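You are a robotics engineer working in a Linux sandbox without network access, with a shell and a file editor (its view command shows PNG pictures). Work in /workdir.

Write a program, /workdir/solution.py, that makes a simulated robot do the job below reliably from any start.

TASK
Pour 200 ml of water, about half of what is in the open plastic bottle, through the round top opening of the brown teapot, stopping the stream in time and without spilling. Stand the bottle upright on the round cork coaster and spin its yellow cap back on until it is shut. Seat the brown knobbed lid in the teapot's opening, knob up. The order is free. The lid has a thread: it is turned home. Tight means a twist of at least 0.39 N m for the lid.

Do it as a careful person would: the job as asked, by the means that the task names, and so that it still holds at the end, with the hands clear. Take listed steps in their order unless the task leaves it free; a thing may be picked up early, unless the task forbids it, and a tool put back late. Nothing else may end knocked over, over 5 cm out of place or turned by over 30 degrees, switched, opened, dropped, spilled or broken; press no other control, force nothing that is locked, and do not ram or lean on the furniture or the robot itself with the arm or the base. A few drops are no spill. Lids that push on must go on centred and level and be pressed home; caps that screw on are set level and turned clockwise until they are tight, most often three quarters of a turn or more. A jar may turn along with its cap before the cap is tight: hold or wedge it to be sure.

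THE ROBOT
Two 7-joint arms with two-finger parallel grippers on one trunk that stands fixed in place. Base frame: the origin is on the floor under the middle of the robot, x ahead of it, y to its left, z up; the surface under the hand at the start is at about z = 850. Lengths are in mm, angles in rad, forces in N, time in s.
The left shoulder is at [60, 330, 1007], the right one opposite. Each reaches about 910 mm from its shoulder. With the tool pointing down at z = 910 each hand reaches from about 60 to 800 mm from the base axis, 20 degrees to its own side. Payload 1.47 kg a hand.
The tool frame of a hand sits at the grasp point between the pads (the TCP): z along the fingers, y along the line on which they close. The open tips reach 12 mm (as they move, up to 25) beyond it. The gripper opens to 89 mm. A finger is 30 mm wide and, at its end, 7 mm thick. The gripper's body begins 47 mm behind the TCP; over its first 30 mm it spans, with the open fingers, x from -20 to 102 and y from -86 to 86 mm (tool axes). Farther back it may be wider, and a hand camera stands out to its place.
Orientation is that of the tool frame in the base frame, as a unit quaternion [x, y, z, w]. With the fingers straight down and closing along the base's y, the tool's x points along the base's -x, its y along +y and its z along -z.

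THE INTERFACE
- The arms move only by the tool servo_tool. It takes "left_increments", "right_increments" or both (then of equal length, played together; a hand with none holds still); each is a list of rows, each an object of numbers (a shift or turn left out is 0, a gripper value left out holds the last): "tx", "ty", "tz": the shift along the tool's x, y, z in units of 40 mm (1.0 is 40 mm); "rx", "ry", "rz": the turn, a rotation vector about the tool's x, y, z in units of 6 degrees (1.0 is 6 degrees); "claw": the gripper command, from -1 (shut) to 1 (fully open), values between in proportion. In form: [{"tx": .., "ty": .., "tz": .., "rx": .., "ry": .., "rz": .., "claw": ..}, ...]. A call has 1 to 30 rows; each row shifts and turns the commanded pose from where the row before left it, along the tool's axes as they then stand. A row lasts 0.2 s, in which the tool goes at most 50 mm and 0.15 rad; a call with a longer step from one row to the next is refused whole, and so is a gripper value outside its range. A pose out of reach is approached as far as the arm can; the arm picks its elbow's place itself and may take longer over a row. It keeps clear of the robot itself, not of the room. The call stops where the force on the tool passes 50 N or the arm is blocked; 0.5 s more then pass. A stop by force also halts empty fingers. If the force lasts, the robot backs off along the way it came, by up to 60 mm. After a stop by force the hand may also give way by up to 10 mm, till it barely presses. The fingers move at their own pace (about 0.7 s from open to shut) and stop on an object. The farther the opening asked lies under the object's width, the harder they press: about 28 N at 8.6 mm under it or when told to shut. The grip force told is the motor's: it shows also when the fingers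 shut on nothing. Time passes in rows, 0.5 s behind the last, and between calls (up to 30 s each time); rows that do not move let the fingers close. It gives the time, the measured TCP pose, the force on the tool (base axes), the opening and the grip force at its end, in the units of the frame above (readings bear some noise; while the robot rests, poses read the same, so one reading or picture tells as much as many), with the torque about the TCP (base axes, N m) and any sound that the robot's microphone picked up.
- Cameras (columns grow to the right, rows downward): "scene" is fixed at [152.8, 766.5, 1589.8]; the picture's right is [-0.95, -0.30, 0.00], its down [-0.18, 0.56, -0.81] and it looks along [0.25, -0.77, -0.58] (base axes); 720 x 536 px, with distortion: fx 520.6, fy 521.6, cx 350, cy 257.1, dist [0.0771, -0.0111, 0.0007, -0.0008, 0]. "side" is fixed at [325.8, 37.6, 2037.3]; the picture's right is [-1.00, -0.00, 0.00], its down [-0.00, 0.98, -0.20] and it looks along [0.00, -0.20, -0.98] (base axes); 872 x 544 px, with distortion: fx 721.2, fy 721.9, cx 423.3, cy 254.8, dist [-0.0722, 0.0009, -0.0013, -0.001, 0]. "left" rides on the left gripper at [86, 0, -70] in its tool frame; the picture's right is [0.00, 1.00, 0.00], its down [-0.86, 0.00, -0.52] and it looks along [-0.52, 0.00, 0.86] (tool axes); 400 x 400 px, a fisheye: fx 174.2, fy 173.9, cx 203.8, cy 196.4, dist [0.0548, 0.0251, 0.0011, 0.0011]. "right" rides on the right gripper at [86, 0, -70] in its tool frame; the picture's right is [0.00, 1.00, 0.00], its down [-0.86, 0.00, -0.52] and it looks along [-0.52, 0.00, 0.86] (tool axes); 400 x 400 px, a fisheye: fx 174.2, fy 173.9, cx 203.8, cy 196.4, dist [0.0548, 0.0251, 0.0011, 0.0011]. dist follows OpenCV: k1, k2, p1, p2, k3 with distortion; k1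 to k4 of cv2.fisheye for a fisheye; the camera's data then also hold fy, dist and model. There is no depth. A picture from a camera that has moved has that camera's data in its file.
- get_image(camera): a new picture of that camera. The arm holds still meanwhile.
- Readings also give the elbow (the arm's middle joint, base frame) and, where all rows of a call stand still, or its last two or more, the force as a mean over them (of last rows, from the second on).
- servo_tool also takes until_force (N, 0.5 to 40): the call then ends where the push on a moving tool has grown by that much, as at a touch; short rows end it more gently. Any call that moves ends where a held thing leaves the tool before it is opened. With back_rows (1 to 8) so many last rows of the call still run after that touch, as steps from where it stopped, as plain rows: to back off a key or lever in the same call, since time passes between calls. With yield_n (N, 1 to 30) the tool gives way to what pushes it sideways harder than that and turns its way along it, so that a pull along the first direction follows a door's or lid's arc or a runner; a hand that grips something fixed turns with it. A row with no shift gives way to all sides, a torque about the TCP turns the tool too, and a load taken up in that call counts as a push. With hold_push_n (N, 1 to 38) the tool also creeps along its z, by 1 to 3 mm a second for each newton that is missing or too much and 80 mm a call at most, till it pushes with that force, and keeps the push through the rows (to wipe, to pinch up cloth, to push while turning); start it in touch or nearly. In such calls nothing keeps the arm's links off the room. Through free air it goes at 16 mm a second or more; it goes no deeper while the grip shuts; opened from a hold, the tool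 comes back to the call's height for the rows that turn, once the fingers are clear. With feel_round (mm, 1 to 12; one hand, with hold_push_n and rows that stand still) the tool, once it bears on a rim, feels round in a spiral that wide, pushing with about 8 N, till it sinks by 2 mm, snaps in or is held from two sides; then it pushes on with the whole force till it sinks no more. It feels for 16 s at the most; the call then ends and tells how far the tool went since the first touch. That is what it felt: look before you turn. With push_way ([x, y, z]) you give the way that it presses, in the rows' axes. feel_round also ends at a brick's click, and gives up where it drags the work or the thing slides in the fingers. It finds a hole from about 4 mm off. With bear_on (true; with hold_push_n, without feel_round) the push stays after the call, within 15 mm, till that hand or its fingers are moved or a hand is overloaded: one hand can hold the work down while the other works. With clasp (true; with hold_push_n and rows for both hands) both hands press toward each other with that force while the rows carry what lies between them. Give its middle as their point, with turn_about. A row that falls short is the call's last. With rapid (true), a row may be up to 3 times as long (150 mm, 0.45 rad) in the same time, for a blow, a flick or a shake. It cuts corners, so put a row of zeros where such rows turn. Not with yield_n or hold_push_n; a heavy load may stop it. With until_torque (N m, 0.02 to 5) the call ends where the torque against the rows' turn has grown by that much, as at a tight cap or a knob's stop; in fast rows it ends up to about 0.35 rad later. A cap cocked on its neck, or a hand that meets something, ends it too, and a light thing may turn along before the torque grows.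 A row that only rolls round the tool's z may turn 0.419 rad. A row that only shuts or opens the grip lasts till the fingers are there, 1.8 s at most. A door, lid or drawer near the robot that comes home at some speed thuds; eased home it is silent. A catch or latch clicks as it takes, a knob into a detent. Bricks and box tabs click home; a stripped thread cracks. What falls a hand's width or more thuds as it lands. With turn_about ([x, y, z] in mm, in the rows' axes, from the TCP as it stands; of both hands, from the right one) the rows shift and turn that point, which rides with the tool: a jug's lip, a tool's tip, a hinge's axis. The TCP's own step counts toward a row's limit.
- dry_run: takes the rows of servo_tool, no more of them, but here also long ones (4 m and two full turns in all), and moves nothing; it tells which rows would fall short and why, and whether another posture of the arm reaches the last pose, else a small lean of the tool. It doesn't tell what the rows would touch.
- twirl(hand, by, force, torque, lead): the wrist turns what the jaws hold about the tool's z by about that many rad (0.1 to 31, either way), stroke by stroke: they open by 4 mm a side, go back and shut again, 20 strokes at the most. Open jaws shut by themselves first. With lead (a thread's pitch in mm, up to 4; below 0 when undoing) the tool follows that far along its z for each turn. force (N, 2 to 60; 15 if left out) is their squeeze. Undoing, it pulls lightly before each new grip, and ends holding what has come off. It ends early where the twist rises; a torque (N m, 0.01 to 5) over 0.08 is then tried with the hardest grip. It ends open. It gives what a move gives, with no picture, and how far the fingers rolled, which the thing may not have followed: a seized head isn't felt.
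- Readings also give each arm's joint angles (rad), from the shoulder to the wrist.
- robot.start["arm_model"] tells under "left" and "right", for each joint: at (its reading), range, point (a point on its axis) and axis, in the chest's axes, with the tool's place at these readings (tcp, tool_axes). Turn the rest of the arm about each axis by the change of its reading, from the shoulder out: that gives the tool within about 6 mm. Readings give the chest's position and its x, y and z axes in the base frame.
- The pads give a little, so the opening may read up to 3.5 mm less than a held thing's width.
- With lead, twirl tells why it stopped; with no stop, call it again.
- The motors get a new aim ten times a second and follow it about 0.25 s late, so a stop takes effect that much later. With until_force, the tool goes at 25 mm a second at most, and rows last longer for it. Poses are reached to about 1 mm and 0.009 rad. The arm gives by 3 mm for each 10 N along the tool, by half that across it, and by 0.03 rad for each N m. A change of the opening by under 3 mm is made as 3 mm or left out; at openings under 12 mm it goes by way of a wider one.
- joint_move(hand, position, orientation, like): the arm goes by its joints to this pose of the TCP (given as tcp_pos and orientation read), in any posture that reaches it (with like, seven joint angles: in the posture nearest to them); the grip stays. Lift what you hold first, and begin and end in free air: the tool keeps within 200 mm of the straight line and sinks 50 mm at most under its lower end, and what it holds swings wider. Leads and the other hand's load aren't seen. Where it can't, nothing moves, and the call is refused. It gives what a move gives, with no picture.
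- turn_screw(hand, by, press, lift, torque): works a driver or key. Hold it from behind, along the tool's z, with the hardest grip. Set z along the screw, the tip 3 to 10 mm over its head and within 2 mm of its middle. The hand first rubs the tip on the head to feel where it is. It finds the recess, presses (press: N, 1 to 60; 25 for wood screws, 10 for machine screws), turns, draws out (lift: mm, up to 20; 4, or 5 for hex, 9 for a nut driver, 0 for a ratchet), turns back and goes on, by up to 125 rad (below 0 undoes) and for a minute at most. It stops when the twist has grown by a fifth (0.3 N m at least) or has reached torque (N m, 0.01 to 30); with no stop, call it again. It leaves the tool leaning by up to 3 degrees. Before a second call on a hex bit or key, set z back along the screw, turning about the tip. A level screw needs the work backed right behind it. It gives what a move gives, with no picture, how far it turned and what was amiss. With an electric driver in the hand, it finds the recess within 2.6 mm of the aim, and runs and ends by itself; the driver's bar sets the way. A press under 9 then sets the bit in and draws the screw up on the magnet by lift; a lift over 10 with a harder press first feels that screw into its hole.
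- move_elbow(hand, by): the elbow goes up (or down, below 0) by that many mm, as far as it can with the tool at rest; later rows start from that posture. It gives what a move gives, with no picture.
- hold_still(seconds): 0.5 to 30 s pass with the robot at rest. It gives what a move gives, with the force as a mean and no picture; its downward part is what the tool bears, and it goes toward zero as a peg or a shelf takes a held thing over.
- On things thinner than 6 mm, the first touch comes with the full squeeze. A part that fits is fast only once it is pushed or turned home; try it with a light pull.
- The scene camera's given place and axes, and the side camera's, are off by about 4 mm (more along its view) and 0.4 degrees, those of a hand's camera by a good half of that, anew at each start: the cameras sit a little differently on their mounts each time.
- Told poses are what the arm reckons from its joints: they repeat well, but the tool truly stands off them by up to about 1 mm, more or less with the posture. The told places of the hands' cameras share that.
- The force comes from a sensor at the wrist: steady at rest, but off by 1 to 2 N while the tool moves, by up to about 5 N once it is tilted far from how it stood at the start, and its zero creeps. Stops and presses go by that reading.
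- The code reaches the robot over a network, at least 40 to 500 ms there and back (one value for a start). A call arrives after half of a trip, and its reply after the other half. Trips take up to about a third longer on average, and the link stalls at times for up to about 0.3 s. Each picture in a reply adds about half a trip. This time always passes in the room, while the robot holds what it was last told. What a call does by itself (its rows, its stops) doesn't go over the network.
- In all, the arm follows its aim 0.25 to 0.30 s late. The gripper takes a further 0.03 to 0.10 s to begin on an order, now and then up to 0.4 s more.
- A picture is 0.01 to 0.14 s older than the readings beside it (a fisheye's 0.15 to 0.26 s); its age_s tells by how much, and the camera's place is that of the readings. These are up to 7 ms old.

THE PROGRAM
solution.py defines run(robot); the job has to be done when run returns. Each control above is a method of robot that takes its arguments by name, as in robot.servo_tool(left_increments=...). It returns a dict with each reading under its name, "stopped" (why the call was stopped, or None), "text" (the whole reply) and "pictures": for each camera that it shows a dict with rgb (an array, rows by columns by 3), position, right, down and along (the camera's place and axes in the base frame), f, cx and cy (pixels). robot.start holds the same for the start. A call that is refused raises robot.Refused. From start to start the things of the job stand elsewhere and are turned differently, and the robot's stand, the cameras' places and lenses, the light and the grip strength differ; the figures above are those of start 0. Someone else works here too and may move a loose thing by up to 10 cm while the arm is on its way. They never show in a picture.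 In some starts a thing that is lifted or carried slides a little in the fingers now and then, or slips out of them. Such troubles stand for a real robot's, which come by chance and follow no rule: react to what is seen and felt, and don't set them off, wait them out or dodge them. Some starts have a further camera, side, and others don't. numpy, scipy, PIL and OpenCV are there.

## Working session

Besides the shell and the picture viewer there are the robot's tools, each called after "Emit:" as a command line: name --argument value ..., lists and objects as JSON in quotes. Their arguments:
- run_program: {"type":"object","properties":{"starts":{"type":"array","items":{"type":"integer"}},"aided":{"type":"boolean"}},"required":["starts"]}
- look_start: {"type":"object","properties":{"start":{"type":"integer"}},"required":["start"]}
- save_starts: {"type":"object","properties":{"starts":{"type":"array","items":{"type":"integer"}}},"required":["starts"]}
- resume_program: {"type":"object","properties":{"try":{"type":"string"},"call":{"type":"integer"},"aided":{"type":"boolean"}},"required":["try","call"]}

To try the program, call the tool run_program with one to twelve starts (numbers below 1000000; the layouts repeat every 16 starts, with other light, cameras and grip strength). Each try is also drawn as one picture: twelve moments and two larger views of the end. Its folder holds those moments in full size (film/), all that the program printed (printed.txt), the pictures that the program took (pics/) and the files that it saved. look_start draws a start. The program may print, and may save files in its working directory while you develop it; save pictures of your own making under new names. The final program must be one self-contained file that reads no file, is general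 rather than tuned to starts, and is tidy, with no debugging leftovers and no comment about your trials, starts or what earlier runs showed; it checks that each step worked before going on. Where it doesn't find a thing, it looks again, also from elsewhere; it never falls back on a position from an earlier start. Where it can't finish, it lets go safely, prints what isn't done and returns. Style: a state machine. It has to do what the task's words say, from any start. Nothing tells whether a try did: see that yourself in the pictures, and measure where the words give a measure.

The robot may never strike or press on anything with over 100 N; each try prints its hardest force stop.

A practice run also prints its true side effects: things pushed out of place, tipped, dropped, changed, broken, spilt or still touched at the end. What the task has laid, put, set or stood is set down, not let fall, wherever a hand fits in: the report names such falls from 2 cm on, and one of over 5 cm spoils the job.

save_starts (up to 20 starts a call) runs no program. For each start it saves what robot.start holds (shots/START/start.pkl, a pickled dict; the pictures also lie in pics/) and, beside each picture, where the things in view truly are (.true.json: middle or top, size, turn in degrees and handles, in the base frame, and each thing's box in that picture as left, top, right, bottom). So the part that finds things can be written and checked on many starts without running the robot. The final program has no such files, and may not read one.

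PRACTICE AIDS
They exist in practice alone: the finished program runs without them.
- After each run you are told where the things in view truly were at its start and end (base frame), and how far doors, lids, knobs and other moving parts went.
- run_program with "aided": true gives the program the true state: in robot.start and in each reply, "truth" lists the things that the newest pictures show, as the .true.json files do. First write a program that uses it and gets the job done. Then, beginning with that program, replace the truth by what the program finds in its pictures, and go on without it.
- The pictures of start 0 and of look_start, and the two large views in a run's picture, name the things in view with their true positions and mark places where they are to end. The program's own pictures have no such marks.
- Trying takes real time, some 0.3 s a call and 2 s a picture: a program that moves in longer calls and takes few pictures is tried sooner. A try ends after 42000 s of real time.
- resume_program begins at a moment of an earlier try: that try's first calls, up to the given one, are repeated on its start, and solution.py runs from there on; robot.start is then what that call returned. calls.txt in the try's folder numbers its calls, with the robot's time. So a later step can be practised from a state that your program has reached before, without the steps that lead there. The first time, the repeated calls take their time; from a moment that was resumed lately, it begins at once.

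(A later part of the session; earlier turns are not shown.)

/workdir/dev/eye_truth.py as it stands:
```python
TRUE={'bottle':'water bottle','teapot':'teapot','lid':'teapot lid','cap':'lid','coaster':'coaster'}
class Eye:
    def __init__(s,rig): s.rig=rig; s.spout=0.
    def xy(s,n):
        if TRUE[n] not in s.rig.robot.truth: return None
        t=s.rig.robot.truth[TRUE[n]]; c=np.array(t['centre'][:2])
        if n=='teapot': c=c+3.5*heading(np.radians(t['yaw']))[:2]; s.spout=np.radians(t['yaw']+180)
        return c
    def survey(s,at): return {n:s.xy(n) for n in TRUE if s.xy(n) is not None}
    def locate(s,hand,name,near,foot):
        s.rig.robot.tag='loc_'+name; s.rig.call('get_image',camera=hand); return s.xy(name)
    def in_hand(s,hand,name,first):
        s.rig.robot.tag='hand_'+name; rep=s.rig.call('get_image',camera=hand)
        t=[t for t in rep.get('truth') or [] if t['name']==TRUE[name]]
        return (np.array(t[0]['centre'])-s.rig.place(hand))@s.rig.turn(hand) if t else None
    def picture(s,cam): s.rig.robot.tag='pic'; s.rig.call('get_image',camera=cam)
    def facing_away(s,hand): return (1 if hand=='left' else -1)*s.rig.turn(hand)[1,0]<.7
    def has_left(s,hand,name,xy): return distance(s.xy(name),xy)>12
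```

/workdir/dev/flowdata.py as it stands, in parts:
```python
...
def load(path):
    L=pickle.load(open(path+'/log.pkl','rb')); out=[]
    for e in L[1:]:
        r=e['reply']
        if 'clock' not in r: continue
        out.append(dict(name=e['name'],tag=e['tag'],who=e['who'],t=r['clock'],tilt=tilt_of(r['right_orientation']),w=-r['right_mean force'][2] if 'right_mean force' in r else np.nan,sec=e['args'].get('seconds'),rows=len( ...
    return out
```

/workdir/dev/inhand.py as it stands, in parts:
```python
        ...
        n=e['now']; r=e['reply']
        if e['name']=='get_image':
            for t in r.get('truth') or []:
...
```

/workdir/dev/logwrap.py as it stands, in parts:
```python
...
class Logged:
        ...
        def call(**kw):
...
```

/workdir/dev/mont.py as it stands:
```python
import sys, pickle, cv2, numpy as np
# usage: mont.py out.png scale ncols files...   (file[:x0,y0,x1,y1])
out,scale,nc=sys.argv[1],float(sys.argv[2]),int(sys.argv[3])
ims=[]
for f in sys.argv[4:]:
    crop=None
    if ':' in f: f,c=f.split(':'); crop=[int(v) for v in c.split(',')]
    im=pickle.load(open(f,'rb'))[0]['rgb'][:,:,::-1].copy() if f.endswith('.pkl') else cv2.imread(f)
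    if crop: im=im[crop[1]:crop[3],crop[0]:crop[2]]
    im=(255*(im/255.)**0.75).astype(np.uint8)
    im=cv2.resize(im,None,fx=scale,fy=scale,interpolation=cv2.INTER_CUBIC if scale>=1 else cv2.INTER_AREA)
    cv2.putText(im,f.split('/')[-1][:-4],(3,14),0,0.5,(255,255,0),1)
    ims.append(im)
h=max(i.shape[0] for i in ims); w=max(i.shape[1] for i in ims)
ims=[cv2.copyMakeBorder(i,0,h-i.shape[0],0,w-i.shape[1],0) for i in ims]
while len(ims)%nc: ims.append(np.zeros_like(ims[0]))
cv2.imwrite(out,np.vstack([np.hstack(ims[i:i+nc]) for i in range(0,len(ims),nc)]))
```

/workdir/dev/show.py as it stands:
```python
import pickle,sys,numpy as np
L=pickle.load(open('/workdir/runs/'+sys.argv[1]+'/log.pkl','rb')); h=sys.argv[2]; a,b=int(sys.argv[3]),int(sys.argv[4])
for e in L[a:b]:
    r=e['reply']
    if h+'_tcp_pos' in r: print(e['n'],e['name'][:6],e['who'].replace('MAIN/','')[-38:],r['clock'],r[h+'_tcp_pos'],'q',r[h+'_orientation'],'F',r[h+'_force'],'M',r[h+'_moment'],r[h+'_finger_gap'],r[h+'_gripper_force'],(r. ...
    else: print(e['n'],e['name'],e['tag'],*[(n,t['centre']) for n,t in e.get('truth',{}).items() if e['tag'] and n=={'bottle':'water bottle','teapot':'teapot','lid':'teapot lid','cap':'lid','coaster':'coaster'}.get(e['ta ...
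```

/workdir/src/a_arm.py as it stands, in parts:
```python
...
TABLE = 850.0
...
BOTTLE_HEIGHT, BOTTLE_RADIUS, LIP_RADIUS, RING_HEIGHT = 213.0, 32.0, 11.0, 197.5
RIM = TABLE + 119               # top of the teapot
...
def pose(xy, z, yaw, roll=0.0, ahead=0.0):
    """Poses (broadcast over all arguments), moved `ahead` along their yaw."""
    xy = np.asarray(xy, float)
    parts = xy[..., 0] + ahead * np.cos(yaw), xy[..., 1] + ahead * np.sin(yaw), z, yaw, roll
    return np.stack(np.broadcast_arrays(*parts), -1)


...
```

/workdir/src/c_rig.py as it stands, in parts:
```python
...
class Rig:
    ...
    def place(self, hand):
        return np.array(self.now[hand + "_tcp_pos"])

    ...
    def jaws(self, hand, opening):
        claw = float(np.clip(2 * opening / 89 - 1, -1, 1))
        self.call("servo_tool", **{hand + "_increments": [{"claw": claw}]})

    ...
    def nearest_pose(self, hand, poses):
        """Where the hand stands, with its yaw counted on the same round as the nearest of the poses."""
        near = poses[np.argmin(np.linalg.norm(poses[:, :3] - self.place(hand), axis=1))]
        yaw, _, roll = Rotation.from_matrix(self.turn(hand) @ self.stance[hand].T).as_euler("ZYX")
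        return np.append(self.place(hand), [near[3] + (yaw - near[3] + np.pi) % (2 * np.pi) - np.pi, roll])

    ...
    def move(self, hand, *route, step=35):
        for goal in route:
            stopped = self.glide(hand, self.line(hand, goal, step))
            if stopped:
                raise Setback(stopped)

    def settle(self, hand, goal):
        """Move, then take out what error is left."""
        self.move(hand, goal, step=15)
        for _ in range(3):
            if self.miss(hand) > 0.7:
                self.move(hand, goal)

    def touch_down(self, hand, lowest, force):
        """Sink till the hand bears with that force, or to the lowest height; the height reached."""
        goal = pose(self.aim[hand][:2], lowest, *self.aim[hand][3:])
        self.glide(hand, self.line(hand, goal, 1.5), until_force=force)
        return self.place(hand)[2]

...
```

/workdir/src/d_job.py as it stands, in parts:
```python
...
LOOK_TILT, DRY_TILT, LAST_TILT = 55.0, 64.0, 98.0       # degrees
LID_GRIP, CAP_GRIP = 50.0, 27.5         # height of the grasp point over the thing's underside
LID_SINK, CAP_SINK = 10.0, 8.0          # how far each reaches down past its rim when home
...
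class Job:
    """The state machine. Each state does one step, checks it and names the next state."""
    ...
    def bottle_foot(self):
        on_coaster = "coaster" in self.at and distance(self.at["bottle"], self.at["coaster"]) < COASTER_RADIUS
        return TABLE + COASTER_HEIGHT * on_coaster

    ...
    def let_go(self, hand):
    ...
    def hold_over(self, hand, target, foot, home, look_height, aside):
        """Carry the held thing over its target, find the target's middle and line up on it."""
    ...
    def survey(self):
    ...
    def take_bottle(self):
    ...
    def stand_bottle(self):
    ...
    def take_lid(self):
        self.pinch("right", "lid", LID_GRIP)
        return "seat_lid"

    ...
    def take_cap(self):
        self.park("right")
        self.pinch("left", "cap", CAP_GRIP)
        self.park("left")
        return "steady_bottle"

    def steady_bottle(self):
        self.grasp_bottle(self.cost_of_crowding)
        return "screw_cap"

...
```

View /workdir/shots/0/pics/000_scene.png

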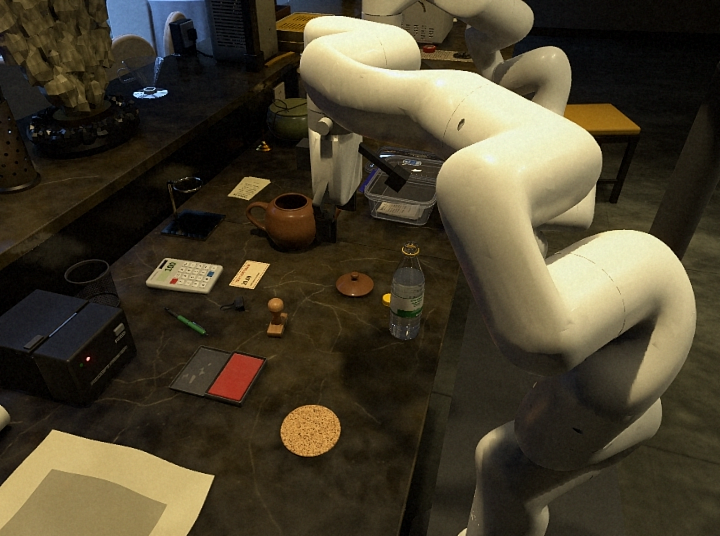

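```bash
cd /workdir && python3 - <<'E'
import pickle
L=pickle.load(open('runs/012_start1/log.pkl','rb'))
for e in L:
    if e['name']=='get_image': print(e['n'],e['args']['camera'],e['tag'],e['who'].replace('MAIN/',''))
p=L[5]['reply']['pictures']['right']; print({k:(v if k!='rgb' else v.shape) for k,v in p.items()})
print(L[5]['reply'].keys())
E
cd runs/012_start1/pics && python3 ../../../dev/mont.py /workdir/v/a.png 0.8 6 $(ls *_right.png *_left.png | sort | grep -v -E '^(067|075|083|091|099)' | head -24)
```

```text
4 right loc_bottle take_bottle/grasp_bottle/see/locate
6 right loc_bottle take_bottle/grasp_bottle/see/locate
8 right loc_bottle take_bottle/grasp_bottle/see/locate
10 right loc_bottle take_bottle/grasp_bottle/see/locate
12 right loc_bottle take_bottle/grasp_bottle/see/locate
15 right hand_bottle take_bottle/grasp_bottle/grip/cg/check_grip/in_hand
17 right hand_bottle take_bottle/cg/check_grip/in_hand
19 right hand_bottle take_bottle/cg/check_grip/in_hand
22 right hand_bottle pour/cg/check_grip/in_hand
23 right loc_teapot pour/see/locate
26 right hand_bottle pour/cg/check_grip/in_hand
27 right loc_teapot pour/see/locate
49 right hand_bottle pour/dose/stream/cg/check_grip/in_hand
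56 right hand_bottle pour/dose/stream/cg/check_grip/in_hand
63 right hand_bottle pour/dose/stream/cg/check_grip/in_hand
70 right hand_bottle pour/dose/stream/cg/check_grip/in_hand
77 right hand_bottle pour/dose/stream/cg/check_grip/in_hand
84 right hand_bottle pour/dose/stream/cg/check_grip/in_hand
108 right hand_bottle stand_bottle/cg/check_grip/in_hand
109 left loc_coaster stand_bottle/see/locate
111 right hand_bottle stand_bottle/cg/check_grip/in_hand
112 left loc_coaster stand_bottle/see/locate
114 right hand_bottle stand_bottle/cg/check_grip/in_hand
118 right loc_bottle stand_bottle/see/locate
119 right loc_coaster stand_bottle/see/locate
123 right loc_lid take_lid/pinch/see/locate
125 right loc_lid take_lid/pinch/centre_on/see/locate
127 right loc_lid take_lid/pinch/centre_on/see/locate
129 right loc_lid take_lid/pinch/see/locate
132 right hand_lid take_lid/pinch/grip/cg/check_grip/in_hand
134 right hand_lid take_lid/pinch/cg/check_grip/in_hand
137 right hand_lid seat_lid/hold_over/cg/check_grip/in_hand
139 right loc_teapot seat_lid/hold_over/centre_on/see/locate
141 right loc_teapot seat_lid/hold_over/centre_on/see/locate
142 right hand_lid seat_lid/hold_over/cg/check_grip/in_hand
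146 right hand_lid seat_lid/cg/check_grip/in_hand
150 right pic seat_lid/picture
155 left loc_cap take_cap/pinch/see/locate
157 left loc_cap take_cap/pinch/centre_on/see/locate
159 left loc_cap take_cap/pinch/centre_on/see/locate
161 left loc_cap take_cap/pinch/see/locate
164 left hand_cap take_cap/pinch/grip/cg/check_grip/in_hand
166 left hand_cap take_cap/pinch/cg/check_grip/in_hand
171 right loc_bottle steady_bottle/grasp_bottle/see/locate
173 right loc_bottle steady_bottle/grasp_bottle/see/locate
175 right loc_bottle steady_bottle/grasp_bottle/see/locate
177 right loc_bottle steady_bottle/grasp_bottle/see/locate
179 right loc_bottle steady_bottle/grasp_bottle/see/locate
182 right hand_bottle steady_bottle/grasp_bottle/grip/cg/check_grip/in_hand
184 left hand_cap screw_cap/hold_over/cg/check_grip/in_hand
186 left loc_bottle screw_cap/hold_over/centre_on/see/locate
188 left loc_bottle screw_cap/hold_over/centre_on/see/locate
189 left hand_cap screw_cap/hold_over/cg/check_grip/in_hand
192 left hand_cap screw_cap/cg/check_grip/in_hand
194 right pic screw_cap/picture
198 left pic screw_cap/picture
199 right pic screw_cap/picture
204 right pic screw_cap/picture
206 left pic screw_cap/picture
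207 right pic screw_cap/pictureTraceback (most recent call last):
  File "<stdin>", line 5, in <module>
KeyError: 'right'
```

View /workdir/v/a.png

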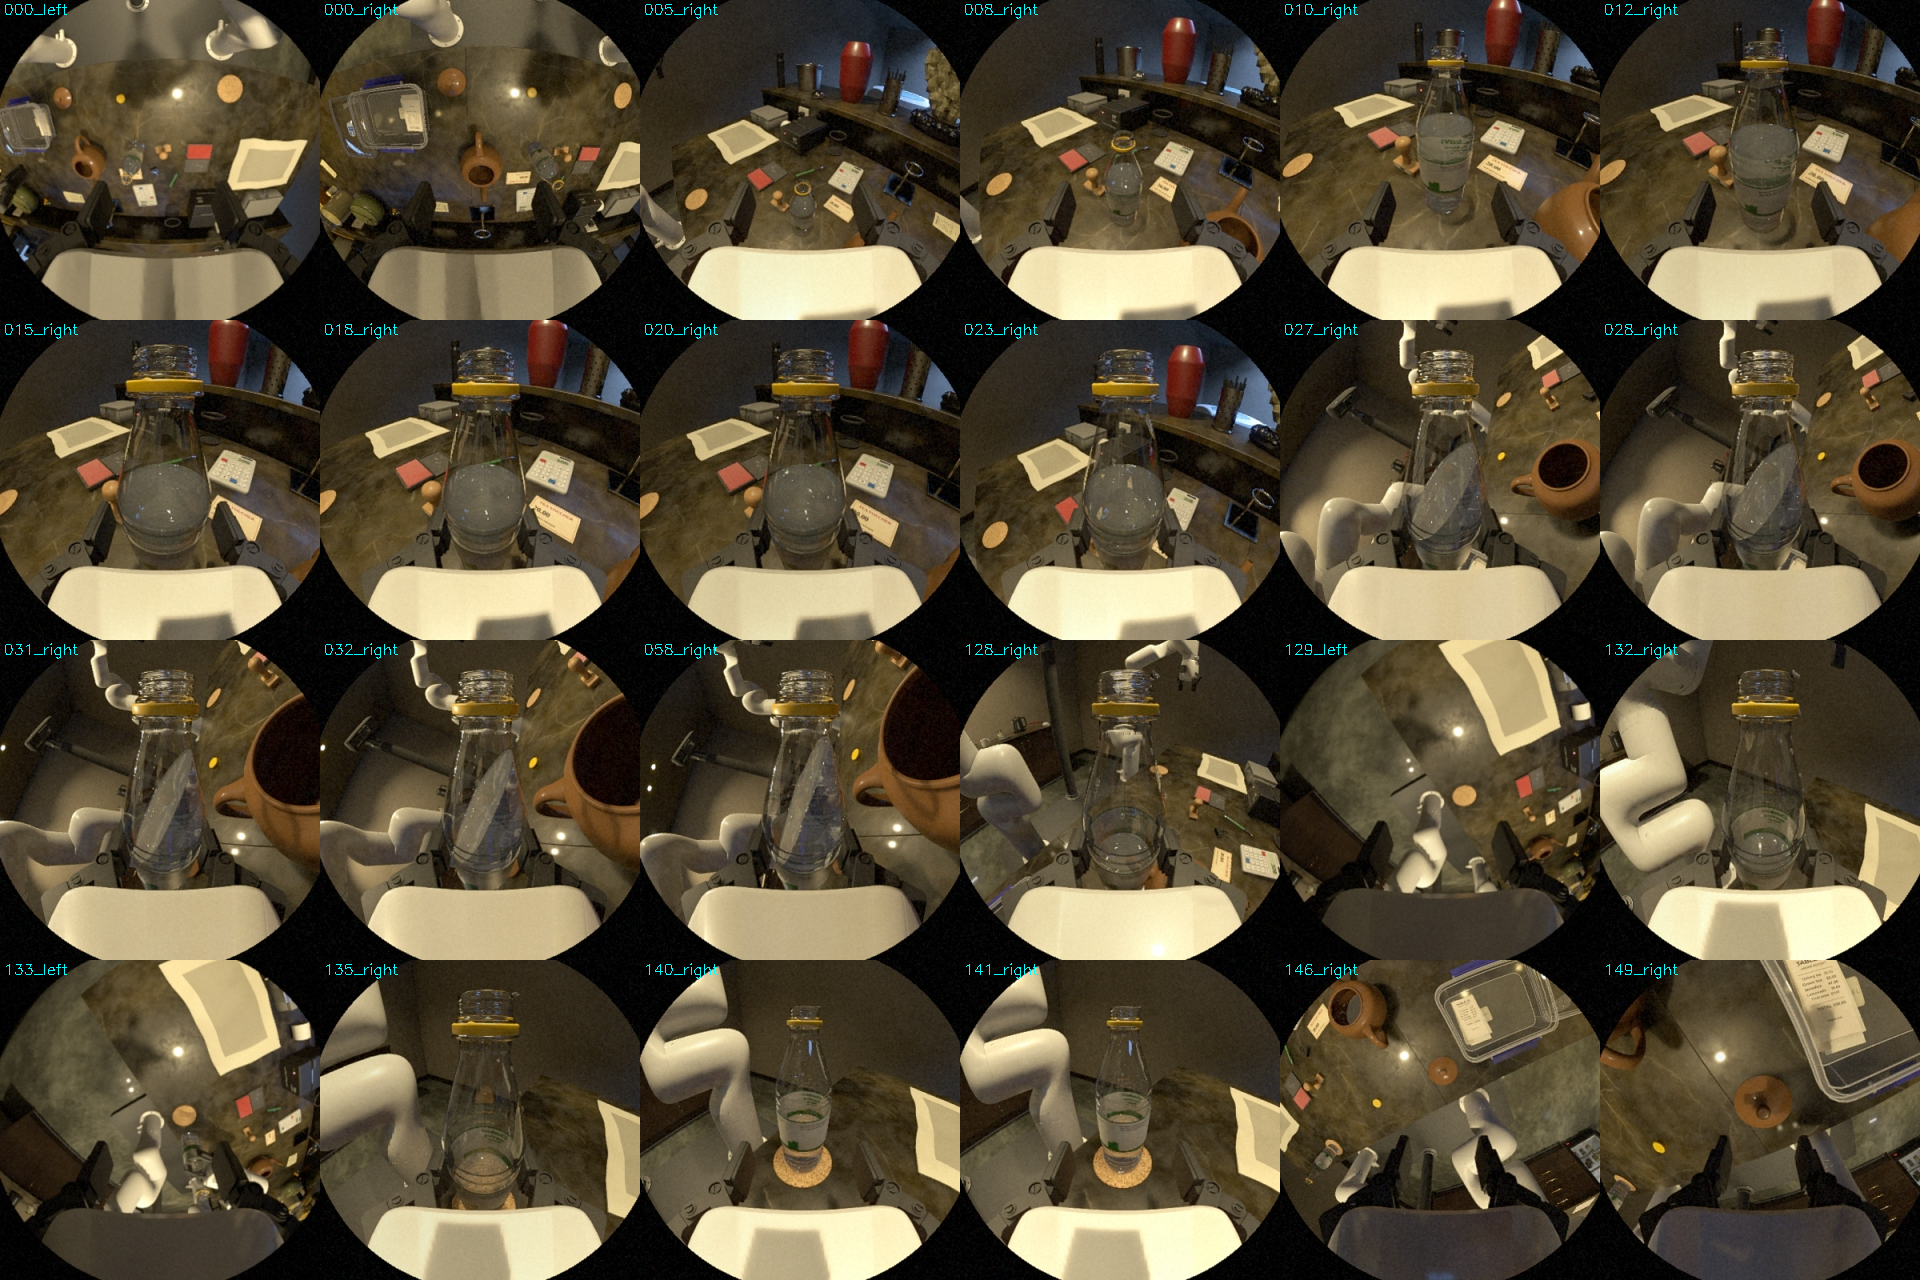

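```bash
cd /workdir/runs/012_start1/pics && python3 ../../../dev/mont.py /workdir/v/a.png 0.8 6 $(ls *_right.png *_left.png | sort | grep -v -E '^(067|075|083|091|099)' | tail -n +25 | head -30)
```

```text
(no output)
```

View /workdir/v/a.png

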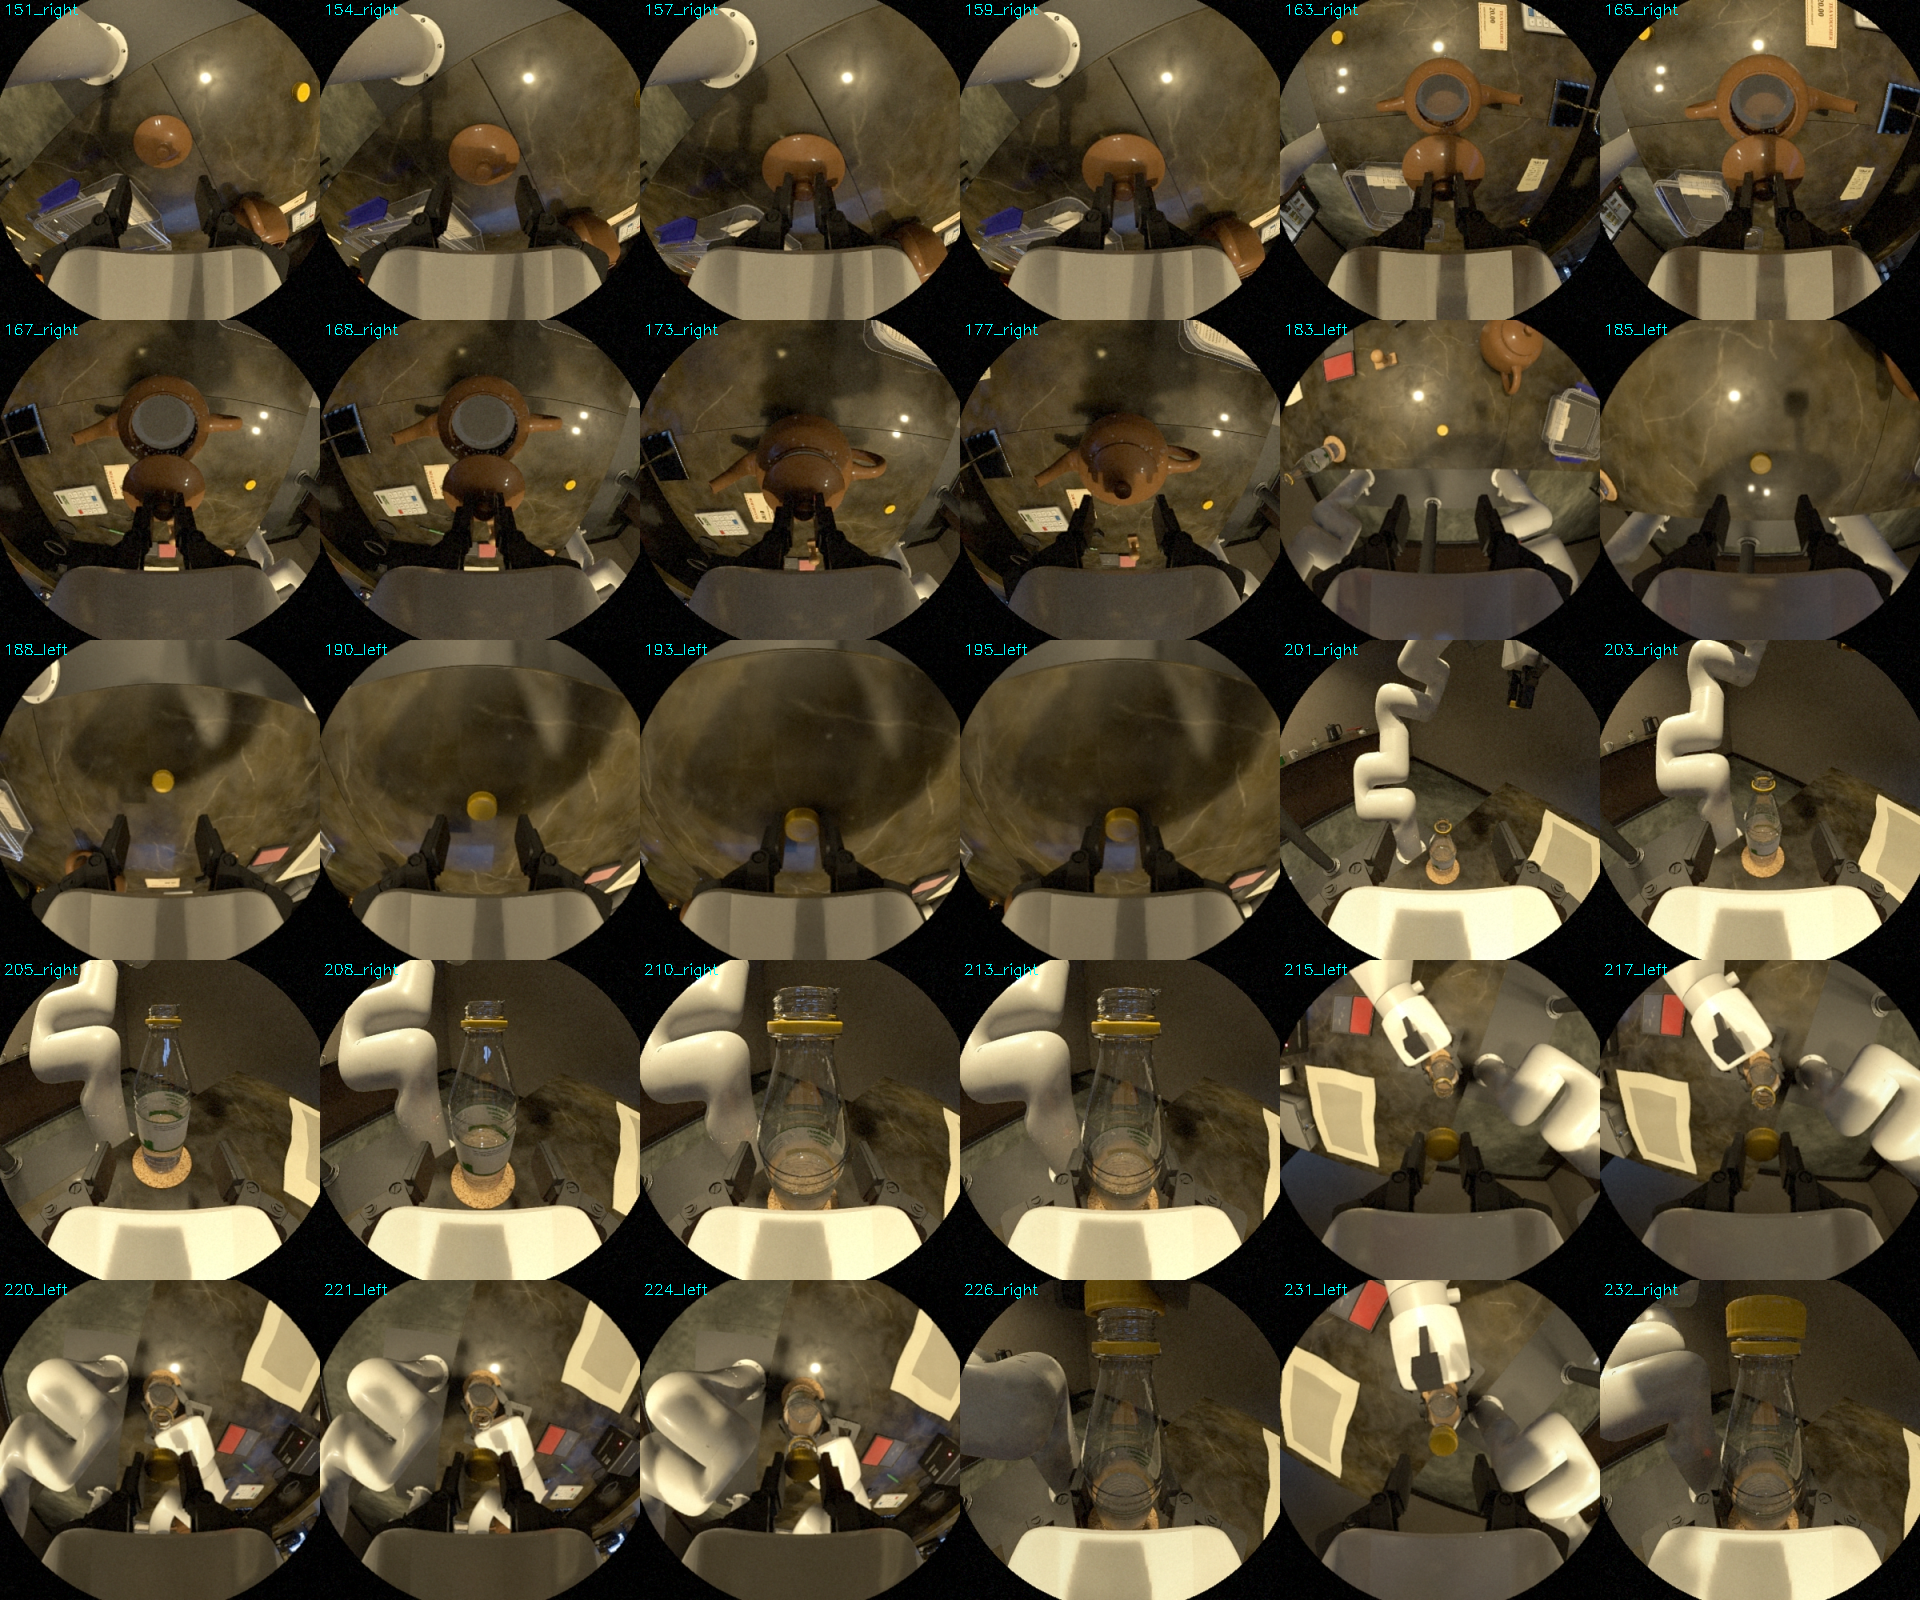

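```bash
cd /workdir && for r in runs/013_*; do echo $r; cat $r/printed.txt | cut -c1-900; done; python3 - <<'E'
import pickle,glob
for f in sorted(glob.glob('runs/*/log.pkl')):
    L=pickle.load(open(f,'rb'))
    for i,e in enumerate(L):
        if e['name']=='twirl':
            r=e['reply']; h=e['args']['hand']
            print(f[5:-8],e['n'],e['args'],'|',r.get('stopped'),'|',{k:v for k,v in r.items() if k in('fingers rolled','strokes','heard')},r[h+'_tcp_pos'],L[i-1]['now'][h+'_tcp_pos'][2])
L=pickle.load(open('runs/012_start1/log.pkl','rb'))
p=L[4]['reply']['pictures']['right']; print({k:(v if k!='rgb' else v.shape) for k,v in p.items()})
print([e['reply']['text'] for e in L if e['name']=='twirl'][0][:1500])
E
```

```text
runs/013_start0
lid:  touch 895.8 z898.6 g19.6[ 0.3 -0.1 28.6] | 13 [ 0.2  0.2 31.1] g19.2 | 17 [ 0.1 -0.4 34.9] g19.2
cap:  touch 873.9 z875.5 g31.3[ 0.3  0.1 18.5]
runs/013_start4
lid:  touch 895.4 z898.4 g19.8[ 0.4 -0.2 28.4] | 21 [ 1.1  0.1 35.4] g19.4 | 23 [ 1.3  0.  39.1] g19.4
cap:  touch 874.0 z876.1 g31.5[-0.5  0.2 19.1] | 10 [-0.5 -0.6 17.1] g31.2
runs/013_start7
lid:  touch 895.6 z898.1 g19.5[ 0.  -0.2 28.1] | 24 [-0.1  0.1 35.2] g19.1
cap:  touch 875.4 z876.8 g31.2[ 1.   0.  19.8] | 4 [ 0.9  0.2 17.4] g30.8 | 12 [ 1.3 -0.5 14.5] g30.8
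009_start3 236 {'hand': 'left', 'by': 20, 'force': 20, 'torque': 0.5, 'lead': 3.0} | the twist at the wrist rose to the torque asked for | {'fingers rolled': 4.538, 'strokes': 3} [319.3, 375.0, 1089.3] 1091.2
012_start1 195 {'hand': 'left', 'by': 20, 'force': 20, 'torque': 0.5, 'lead': 3.0} | the twist at the wrist rose to the torque asked for | {'fingers rolled': 9.896, 'strokes': 5} [233.1, 343.0, 1093.5] 1097.0
012_start2 201 {'hand': 'left', 'by': 20, 'force': 20, 'torque': 0.5, 'lead': 3.0} | the twist at the wrist rose to the torque asked for | {'fingers rolled': 9.879, 'strokes': 5} [345.1, 442.5, 1091.1] 1096.1
012_start5 192 {'hand': 'left', 'by': 20, 'force': 20, 'torque': 0.5, 'lead': 3.0} | the twist at the wrist rose to the torque asked for | {'fingers rolled': 4.625, 'strokes': 3} [282.8, 196.9, 1087.9] 1090.1
012_start6 206 {'hand': 'left', 'by': 20, 'force': 20, 'torque': 0.5, 'lead': 3.0} | the twist at the wrist rose to the torque asked for | {'fingers rolled': 4.206, 'strokes': 3} [256.7, 238.6, 1088.0] 1090.8
012_start7 204 {'hand': 'left', 'by': 20, 'force': 20, 'torque': 0.5, 'lead': 3.0} | the twist at the wrist rose to the torque asked for | {'fingers rolled': 4.119, 'strokes': 4} [195.3, 343.2, 1084.0] 1086.7
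012_start8 196 {'hand': 'left', 'by': 20, 'force': 20, 'torque': 0.5, 'lead': 3.0} | the twist at the wrist rose to the torque asked for | {'fingers rolled': 4.171, 'strokes': 4} [390.5, 100.1, 1087.9] 1090.4
{'position': array([ 360.4, -126.3, 1265.2]), 'right': array([ 0.708 , -0.7063,  0.002 ]), 'down': array([-0.4447, -0.4481, -0.7755]), 'along': array([ 0.5486,  0.5481, -0.6314]), 'f': 174.2, 'cx': 203.8, 'cy': 196.4, 'fy': 173.9, 'dist': array([0.0548, 0.0251, 0.0011, 0.0011]), 'model': 'fisheye', 'age_s': 0.163, 'rgb': (400, 400, 3)}
clock: 279.0
left_tcp_pos: [233.1, 343.0, 1093.5]
left_orientation: [0.884, -0.467, -0.001, -0.001]
left_force: [-0.2, -0.3, -0.2]
left_mean force: [-0.22, -0.49, -0.3]
left_moment: [0.05, -0.04, 0.01]
left_finger_gap: 47.4
left_gripper_force: 0.1
left_joint angles: [0.14, -1.042, -0.094, 2.421, -0.086, 1.763, -0.895]
left_elbow: [-164.1, 367.1, 1200.0]
right_tcp_pos: [238.7, 337.9, 961.5]
right_orientation: [0.288, 0.697, 0.251, -0.607]
right_force: [-0.3, -0.8, 2.0]
right_mean force: [-0.18, -0.49, 2.11]
right_moment: [-0.24, -0.15, 0.01]
right_finger_gap: 55.9
right_gripper_force: 14.0
right_joint angles: [0.831, 0.731, 0.215, 1.52, 1.475, 1.237, -2.225]
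right_elbow: [209.1, -150.0, 1190.9]
chest position: [-0.1, 0.1, 1007.1]
chest axes: [[1.0, 0.0, 0.0], [0.0, 1.0, 0.0], [0.0, 0.0, 1.0]]
fingers rolled: 9.896
strokes: 5
stopped: the twist at the wrist rose to the torque asked for
```

```bash
cd /workdir && sed -i 's/^LID_GRIP, CAP_GRIP = 50.0, 27.5 /LID_GRIP, CAP_GRIP = 48.0, 26.0 /' src/d_job.py && cat > dev/x6.py <<'E'
def trial(j,hand,name,xy,top,home,yaw,offs):
    rig=j.rig; r=rig.robot
    for off in offs:
        rig.move(hand,pose(xy+off,top+8,yaw),step=8); rig.settle(hand,pose(xy+off,top+4,yaw))
        z=rig.touch_down(hand,home-8,4); F=rig.now[hand+'_force']
        rep=rig.call('servo_tool',**{hand+'_increments':[{}]*3},hold_push_n=9,feel_round=5); 
        p=rig.place(hand); print(name,off,'touch %.1f'%(z-home),F,'feel',(p-[*xy,home]).round(1),'t%.0f'%(rep['clock']-r.log[-2]['reply']['clock']),rig.now[hand+'_force'],(rep['stopped'] or '')[:90],{k:v for k,v in rep.items() if 'left_' not in k and 'right_' not in k and k not in('text','pictures','truth','clock','stopped','chest position','chest axes')})
        rig.aim[hand]=rig.nearest_pose(hand,rig.aim[hand][None])
        if off is not offs[-1]: rig.move(hand,pose(p[:2],top+8,yaw),step=5)
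        j.eye.picture('right')
        if name=='lid': xy=j.eye.xy('teapot')
def MAIN(r):
    j=Job(r); j.survey(); rig=j.rig; j.done['pour']=True; j.goal='stand'
    j.take_bottle(); j.stand_bottle()
    for k in range(3):
        try: j.take_lid(); break
        except Moved: pass
    xy,home,yaw=j.hold_over('right','teapot',TABLE,RIM-LID_SINK+LID_GRIP,RIM+90,55)
    trial(j,'right','lid',xy,home+10,home,yaw,[np.array(o) for o in ([0,0],[2,0],[0,-3],[-3,3],[1,1])])
    rig.jaws('right',30); print('dome',rig.touch_down('right',home-8,3))
    a=rig.aim['right']; rig.move('right',pose(a[:2],home+1,a[3]))
    rep=rig.call('twirl',hand='right',by=12,force=12,torque=.5); print('lid twirl',rep['stopped'],rep.get('fingers rolled'),rep.get('strokes'),rep['right_tcp_pos'],rep['right_moment'])
    rig.aim['right']=rig.nearest_pose('right',rig.aim['right'][None]); rig.jaws('right',30); print('dome',rig.touch_down('right',home-8,3))
    j.let_go('right'); j.eye.picture('right')
    j.take_cap(); j.steady_bottle()
    foot=j.bottle_foot(); mouth=foot+BOTTLE_HEIGHT
    xy,home,yaw=j.hold_over('left','bottle',foot,mouth-7+CAP_GRIP,mouth+80,15)
    trial(j,'left','cap',xy,home+7,home,yaw,[np.array(o) for o in ([0,0],[1.5,0],[0,-2],[-2,2],[3,1])])
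    for by in (20,-10,20):
        rep=rig.call('twirl',hand='left',by=by,force=20,torque=.5 if by>0 else 1.0,lead=3*np.sign(by)); print('twirl',by,rep['stopped'],rep.get('fingers rolled'),rep.get('strokes'),rep['left_tcp_pos'],rep['left_finger_gap']); j.eye.picture('right')
        rig.aim['left']=rig.nearest_pose('left',rig.aim['left'][None]); a=rig.aim['left']
        if by<0:
            rig.move('left',a+[0,0,15,0,0],step=5); j.eye.picture('right'); print('touch',rig.touch_down('left',home-8,4)-home)
    j.let_go('left'); j.eye.picture('right'); j.let_go('right')
E
cat src/a_arm.py dev/eye_truth.py src/c_rig.py src/c_gauge.py src/d_job.py dev/logwrap.py dev/x6.py > solution.py
```

```text
(no output)
```

Emit:
run_program --starts '[5,8]' --aided true

```text
start 5: the program crashed; ended at 110 s after 60 calls; force stops 0; side effects: teapot lid is still touched; picture: runs/014_start5/film.png
truly, at the start (base frame, mm): water bottle middle [184.0, 67.0, 956.0], turned 13.0 degrees; teapot middle [623.0, -326.0, 909.0], turned -90.0 degrees; coaster middle [283.0, 195.0, 853.0], turned 29.0 degrees; teapot lid middle [267.0, -339.0, 870.0], turned 8.0 degrees; rubber stamp middle [480.0, 50.0, 889.0], turned -80.0 degrees; lid middle [280.0, -100.0, 856.0], turned -90.0 degrees; ink pad middle [530.0, 200.0, 858.0], turned -90.0 degrees; binder clip middle [600.0, 20.0, 858.0], turned -60.0 degrees
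truly, at the end (base frame, mm): water bottle middle [283.0, 195.0, 962.0], turned 13.0 degrees; teapot middle [625.0, -330.0, 909.0], turned -90.0 degrees; coaster middle [283.0, 195.0, 853.0], turned 29.0 degrees; teapot lid middle [626.0, -328.0, 992.0], turned -147.0 degrees; voucher card middle [618.0, -100.0, 850.0], turned -87.0 degrees; square steel stand middle [855.0, -250.0, 916.0], turned -87.0 degrees; order slip middle [811.0, -490.0, 851.0], its own corners [[769.0, -550.0, 850.0], [840.0, -557.0, 851.0], [853.0, -430.0, 851.0], [782.0, -423.0, 851.0]], 100% lying open; order slip middle [814.0, -497.0, 850.0], its own corners [[776.0, -560.0, 850.0], [848.0, -562.0, 850.0], [852.0, -434.0, 850.0], [780.0, -432.0, 850.0]], 100% lying open; order slip middle [820.0, -493.0, 851.0], its own corners [[789.0, -559.0, 851.0], [860.0, -554.0, 850.0], [851.0, -427.0, 850.0], [780.0, -432.0, 850.0]], 100% lying open; back blue clip middle [450.0, -551.0, 905.0], turned to 160.0 degrees (shut 0.0, open 160.0); calculator middle [750.0, -40.0, 860.0], turned -82.0 degrees; stapled receipt bundle middle [341.0, -480.0, 865.0], turned -95.0 degrees; binder clip middle [600.0, 20.0, 858.0], turned -60.0 degrees; clear plastic box middle [338.0, -547.0, 891.0], turned -92.0 degrees; rubber stamp middle [480.0, 50.0, 889.0], turned -80.0 degrees; lid middle [280.0, -100.0, 856.0], turned -90.0 degrees
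truly, parts that move: printer feed button slides from 0 (shut) to 3 (open) mm: -0 at the start, -0 to -0 on the way, -0 at the end; front blue clip turns from 0 (shut) to 160 (open) degrees: 160 at the start, 160 to 160 on the way, 160 at the end; back blue clip turns from 0 (shut) to 160 (open) degrees: 160 at the start, 160 to 160 on the way, 160 at the end
lid [0 0] touch 0.6 [-0.2, 0.5, 0.8] feel [ 4.3 -0.2  0.9] t17 [-2.0, -1.5, 6.7]  {"right joints allow a turn about the tool's z of": [5.061, -1.571], 'the right tool went since the first touch': [3.9, -0.3, 0.4]}
Traceback (most recent call last):
  File "solution.py", line 923, in run
    try: MAIN(r)
         ~~~~^^^
  File "solution.py", line 944, in MAIN
    trial(j,'right','lid',xy,home+10,home,yaw,[np.array(o) for o in ([0,0],[2,0],[0,-3],[-3,3],[1,1])])
    ~~~~~^^^^^^^^^^^^^^^^^^^^^^^^^^^^^^^^^^^^^^^^^^^^^^^^^^^^^^^^^^^^^^^^^^^^^^^^^^^^^^^^^^^^^^^^^^^^^^
  File "solution.py", line 934, in trial
    if off is not offs[-1]: rig.move(hand,pose(p[:2],top+8,yaw),step=5)
                            ~~~~~~~~^^^^^^^^^^^^^^^^^^^^^^^^^^^^^^^^^^^
  File "solution.py", line 318, in move
    raise Setback(stopped)
<run_path>.Setback: the right hand fell short of its aim

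start 8: the program crashed; ended at 106 s after 61 calls; force stops 0; side effects: teapot lid is still touched; picture: runs/014_start8/film.png
truly, at the start (base frame, mm): water bottle middle [235.0, -123.0, 956.0], turned 170.0 degrees; teapot middle [651.0, -317.0, 909.0], turned 140.0 degrees; coaster middle [392.0, 100.0, 853.0], turned -145.0 degrees; teapot lid middle [433.0, -55.0, 870.0], turned -179.0 degrees; rubber stamp middle [530.0, 50.0, 889.0], turned -80.0 degrees; front blue clip middle [276.0, -543.0, 905.0], turned to 160.0 degrees (shut 0.0, open 160.0); stapled receipt bundle middle [391.0, -480.0, 865.0], turned -95.0 degrees; clear plastic box middle [388.0, -547.0, 891.0], turned -92.0 degrees; ink pad middle [580.0, 200.0, 858.0], turned -90.0 degrees; binder clip middle [650.0, 20.0, 858.0], turned -60.0 degrees; back blue clip middle [500.0, -551.0, 905.0], turned to 160.0 degrees (shut 0.0, open 160.0); lid middle [330.0, -100.0, 856.0], turned -90.0 degrees; pen middle [720.0, 90.0, 855.0], turned -20.0 degrees; voucher card middle [668.0, -100.0, 850.0], turned -87.0 degrees
truly, at the end (base frame, mm): water bottle middle [390.0, 100.0, 962.0], turned 140.0 degrees; teapot middle [650.0, -318.0, 909.0], turned 142.0 degrees; coaster middle [392.0, 100.0, 853.0], turned -145.0 degrees; teapot lid middle [651.0, -322.0, 992.0], turned -39.0 degrees; voucher card middle [668.0, -100.0, 850.0], turned -87.0 degrees; back blue clip middle [500.0, -551.0, 905.0], turned to 160.0 degrees (shut 0.0, open 160.0); square steel stand middle [905.0, -250.0, 916.0], turned -87.0 degrees; order slip middle [861.0, -490.0, 851.0], its own corners [[818.0, -550.0, 850.0], [890.0, -558.0, 851.0], [903.0, -430.0, 851.0], [832.0, -423.0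, 851.0]], 100% lying open; order slip middle [864.0, -497.0, 850.0], its own corners [[826.0, -560.0, 850.0], [898.0, -562.0, 850.0], [902.0, -434.0, 850.0], [830.0, -432.0, 850.0]], 100% lying open; order slip middle [870.0, -493.0, 851.0], its own corners [[838.0, -560.0, 851.0], [910.0, -555.0, 850.0], [901.0, -427.0, 850.0], [830.0, -432.0, 850.0]], 100% lying open; stapled receipt bundle middle [391.0, -480.0, 865.0], turned -95.0 degrees; calculator middle [800.0, -40.0, 860.0], turned -82.0 degrees; clear plastic box middle [388.0, -547.0, 891.0], turned -92.0 degrees; binder clip middle [650.0, 20.0, 858.0], turned -60.0 degrees; rubber stamp middle [530.0, 50.0, 889.0], turned -80.0 degrees; lid middle [330.0, -100.0, 856.0], turned -90.0 degrees
truly, parts that move: front blue clip turns from 0 (shut) to 160 (open) degrees: 160 at the start, 160 to 160 on the way, 160 at the end; back blue clip turns from 0 (shut) to 160 (open) degrees: 160 at the start, 160 to 160 on the way, 160 at the end; printer feed button slides from 0 (shut) to 3 (open) mm: -0 at the start, -0 to -0 on the way, -0 at the end
lid [0 0] touch 0.2 [-0.3, -1.1, 0.3] feel [ 3.7 -3.8  0.8] t17 [-2.5, 2.8, 6.8]  {"right joints allow a turn about the tool's z of": [5.411, -1.222], 'the right tool went since the first touch': [3.7, -3.4, 0.6]}
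Traceback (most recent call last):
  File "solution.py", line 923, in run
    try: MAIN(r)
         ~~~~^^^
  File "solution.py", line 944, in MAIN
    trial(j,'right','lid',xy,home+10,home,yaw,[np.array(o) for o in ([0,0],[2,0],[0,-3],[-3,3],[1,1])])
    ~~~~~^^^^^^^^^^^^^^^^^^^^^^^^^^^^^^^^^^^^^^^^^^^^^^^^^^^^^^^^^^^^^^^^^^^^^^^^^^^^^^^^^^^^^^^^^^^^^^
  File "solution.py", line 934, in trial
    if off is not offs[-1]: rig.move(hand,pose(p[:2],top+8,yaw),step=5)
                            ~~~~~~~~^^^^^^^^^^^^^^^^^^^^^^^^^^^^^^^^^^^
  File "solution.py", line 318, in move
    raise Setback(stopped)
<run_path>.Setback: the right hand fell short of its aim
```

```bash
cd /workdir && python3 dev/show.py 014_start5 right 52 70; python3 dev/show.py 014_start8 right 55 70; python3 - <<'E'
import pickle
L=pickle.load(open('runs/014_start5/log.pkl','rb'))
print(L[-1]['args'], L[-1]['reply']['text'][-400:]); print(L[-2]['reply']['text'][-500:])
E
```

```text
52 servo_ hold_over/centre_on/move 82.7 [613.7, -383.6, 1058.6] q [0.767, 0.642, 0.004, -0.001] F [0.3, 0.4, 0.0] M [-0.06, 0.04, 0.0] 19.5 28.6  
53 get_image loc_teapot ('teapot', [623.0, -326.0, 909.0])
54 get_image hand_lid ('teapot lid', [614.0, -383.0, 1030.0])
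55 servo_ hold_over/move 85.1 [622.5, -329.5, 1036.9] q [0.764, 0.645, -0.002, 0.0] F [-0.4, -0.1, 0.2] M [0.01, -0.07, 0.02] 19.5 28.1  
56 servo_ trial/move 86.5 [622.8, -329.1, 1025.1] q [0.767, 0.642, -0.003, 0.0] F [0.3, 0.2, -0.1] M [-0.03, 0.04, 0.01] 19.5 27.6  
57 servo_ trial/settle/move 87.7 [623.3, -329.7, 1021.2] q [0.767, 0.642, 0.002, -0.001] F [0.0, 0.2, -0.1] M [-0.02, 0.01, -0.01] 19.5 27.8  
58 servo_ trial/touch_down 91.1 [623.5, -329.5, 1007.6] q [0.764, 0.645, 0.001, 0.0] F [-0.2, 0.5, 0.8] M [-0.07, 0.07, -0.01] 19.5 27.9 stopped in row 13 (right hand): the force on the tool changed by as mu 
59 servo_ trial 108.5 [627.3, -329.7, 1007.9] q [0.755, 0.655, 0.002, 0.003] F [-2.0, -1.5, 6.7] M [0.03, 0.02, 0.01] 19.2 27.8  
60 servo_ trial/move 110.3 [626.9, -327.4, 1020.3] q [0.764, 0.645, 0.0, 0.0] F [0.1, 0.3, -0.3] M [-0.04, 0.02, -0.01] 19.2 27.3  
55 servo_ hold_over/move 79.4 [649.7, -316.3, 1037.0] q [0.574, 0.819, 0.0, 0.0] F [0.1, 0.0, -0.6] M [-0.01, 0.03, 0.0] 19.5 27.9  
56 servo_ trial/move 80.7 [649.9, -316.8, 1025.0] q [0.574, 0.819, 0.001, -0.001] F [0.2, 0.1, -0.6] M [-0.03, 0.03, -0.01] 19.5 27.7  
57 servo_ trial/settle/move 82.0 [649.1, -316.1, 1021.9] q [0.574, 0.819, 0.0, 0.0] F [0.0, 0.1, -0.7] M [-0.02, 0.02, 0.0] 19.5 28.0  
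58 servo_ trial/settle/move 82.9 [650.2, -316.2, 1021.4] q [0.574, 0.819, 0.0, 0.0] F [0.0, 0.1, -0.6] M [-0.03, -0.01, 0.0] 19.5 28.3  
59 servo_ trial/touch_down 86.3 [649.2, -317.7, 1007.7] q [0.571, 0.821, 0.0, 0.001] F [-0.3, -1.1, 0.3] M [-0.07, 0.04, -0.04] 19.5 28.1 stopped in row 13 (right hand): the force on the tool changed by as mu 
60 servo_ trial 103.7 [653.3, -320.3, 1008.3] q [0.564, 0.826, 0.003, 0.003] F [-2.5, 2.8, 6.8] M [0.07, 0.0, 0.0] 19.5 27.9  
61 servo_ trial/move 105.4 [652.1, -324.4, 1020.5] q [0.574, 0.819, -0.001, 0.0] F [0.1, 0.1, -0.7] M [-0.02, 0.03, -0.01] 19.5 28.3  
{'right_increments': [{'tx': -4.8673732287154085e-05, 'ty': 0.0003824364679704964, 'tz': -0.053436109321935786, 'rx': 0.008560649824651064, 'ry': 0.008434131847262534, 'rz': 0.03935617108104727}, {'tx': 4.6349642873755067e-20, 'ty': 0.0006692654356168191, 'tz': -0.10687290446496048, 'rx': 0.017085433129029392, 'ry': -0.0004218756439849081, 'rz': 0.07859627523940467}, {'tx': 0.0, 'ty': 0.0004780482700596344, 'tz': -0.10687393084775806, 'rx': 0.017085433129029368, 'ry': -0.0002812511796099915, 'rz': 0.07859690425418553}, {'tx': 0.0, 'ty': 0.00028682957417009455, 'tz': -0.10687461510478183, 'rx': 0.017085433129029378, 'ry': -0.00014062581489129676, 'rz': 0.07859728166385829}, {'tx': 0.0, 'ty': 4.780498003959216e-05, 'tz': -0.053437478616922086, 'rx': 0.00854275273486372, 'ry': -1.75782338953728e-05, 'rz': 0.0392986958709193}]} 5, 0.0, 0.0]
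right_force: [0.1, 0.3, -0.3]
right_moment: [-0.04, 0.02, -0.01]
right_finger_gap: 19.2
right_gripper_force: 27.3
right_joint angles: [-2.449, -0.438, 2.253, 1.48, 0.342, 1.386, -1.614]
right_elbow: [204.9, -263.1, 1258.0]
right joints allow a turn about the tool's z of: [5.061, -1.571]
chest position: [-0.0, 0.0, 1006.9]
chest axes: [[1.0, 0.0, 0.0], [0.0, 1.0, 0.0], [0.0, 0.0, 1.0]]
, 0.003]
right_force: [-2.0, -1.5, 6.7]
right_mean force: [-0.95, -0.99, 7.75]
right_moment: [0.03, 0.02, 0.01]
right_finger_gap: 19.2
right_gripper_force: 27.8
right_joint angles: [-2.45, -0.433, 2.265, 1.52, 0.337, 1.339, -1.644]
right_elbow: [203.7, -263.1, 1258.9]
right joints allow a turn about the tool's z of: [5.061, -1.571]
the right tool went since the first touch: [3.9, -0.3, 0.4]
chest position: [-0.2, 0.0, 1006.9]
chest axes: [[1.0, 0.0, 0.0002], [0.0, 1.0, 0.0], [-0.0002, 0.0, 1.0]]
```

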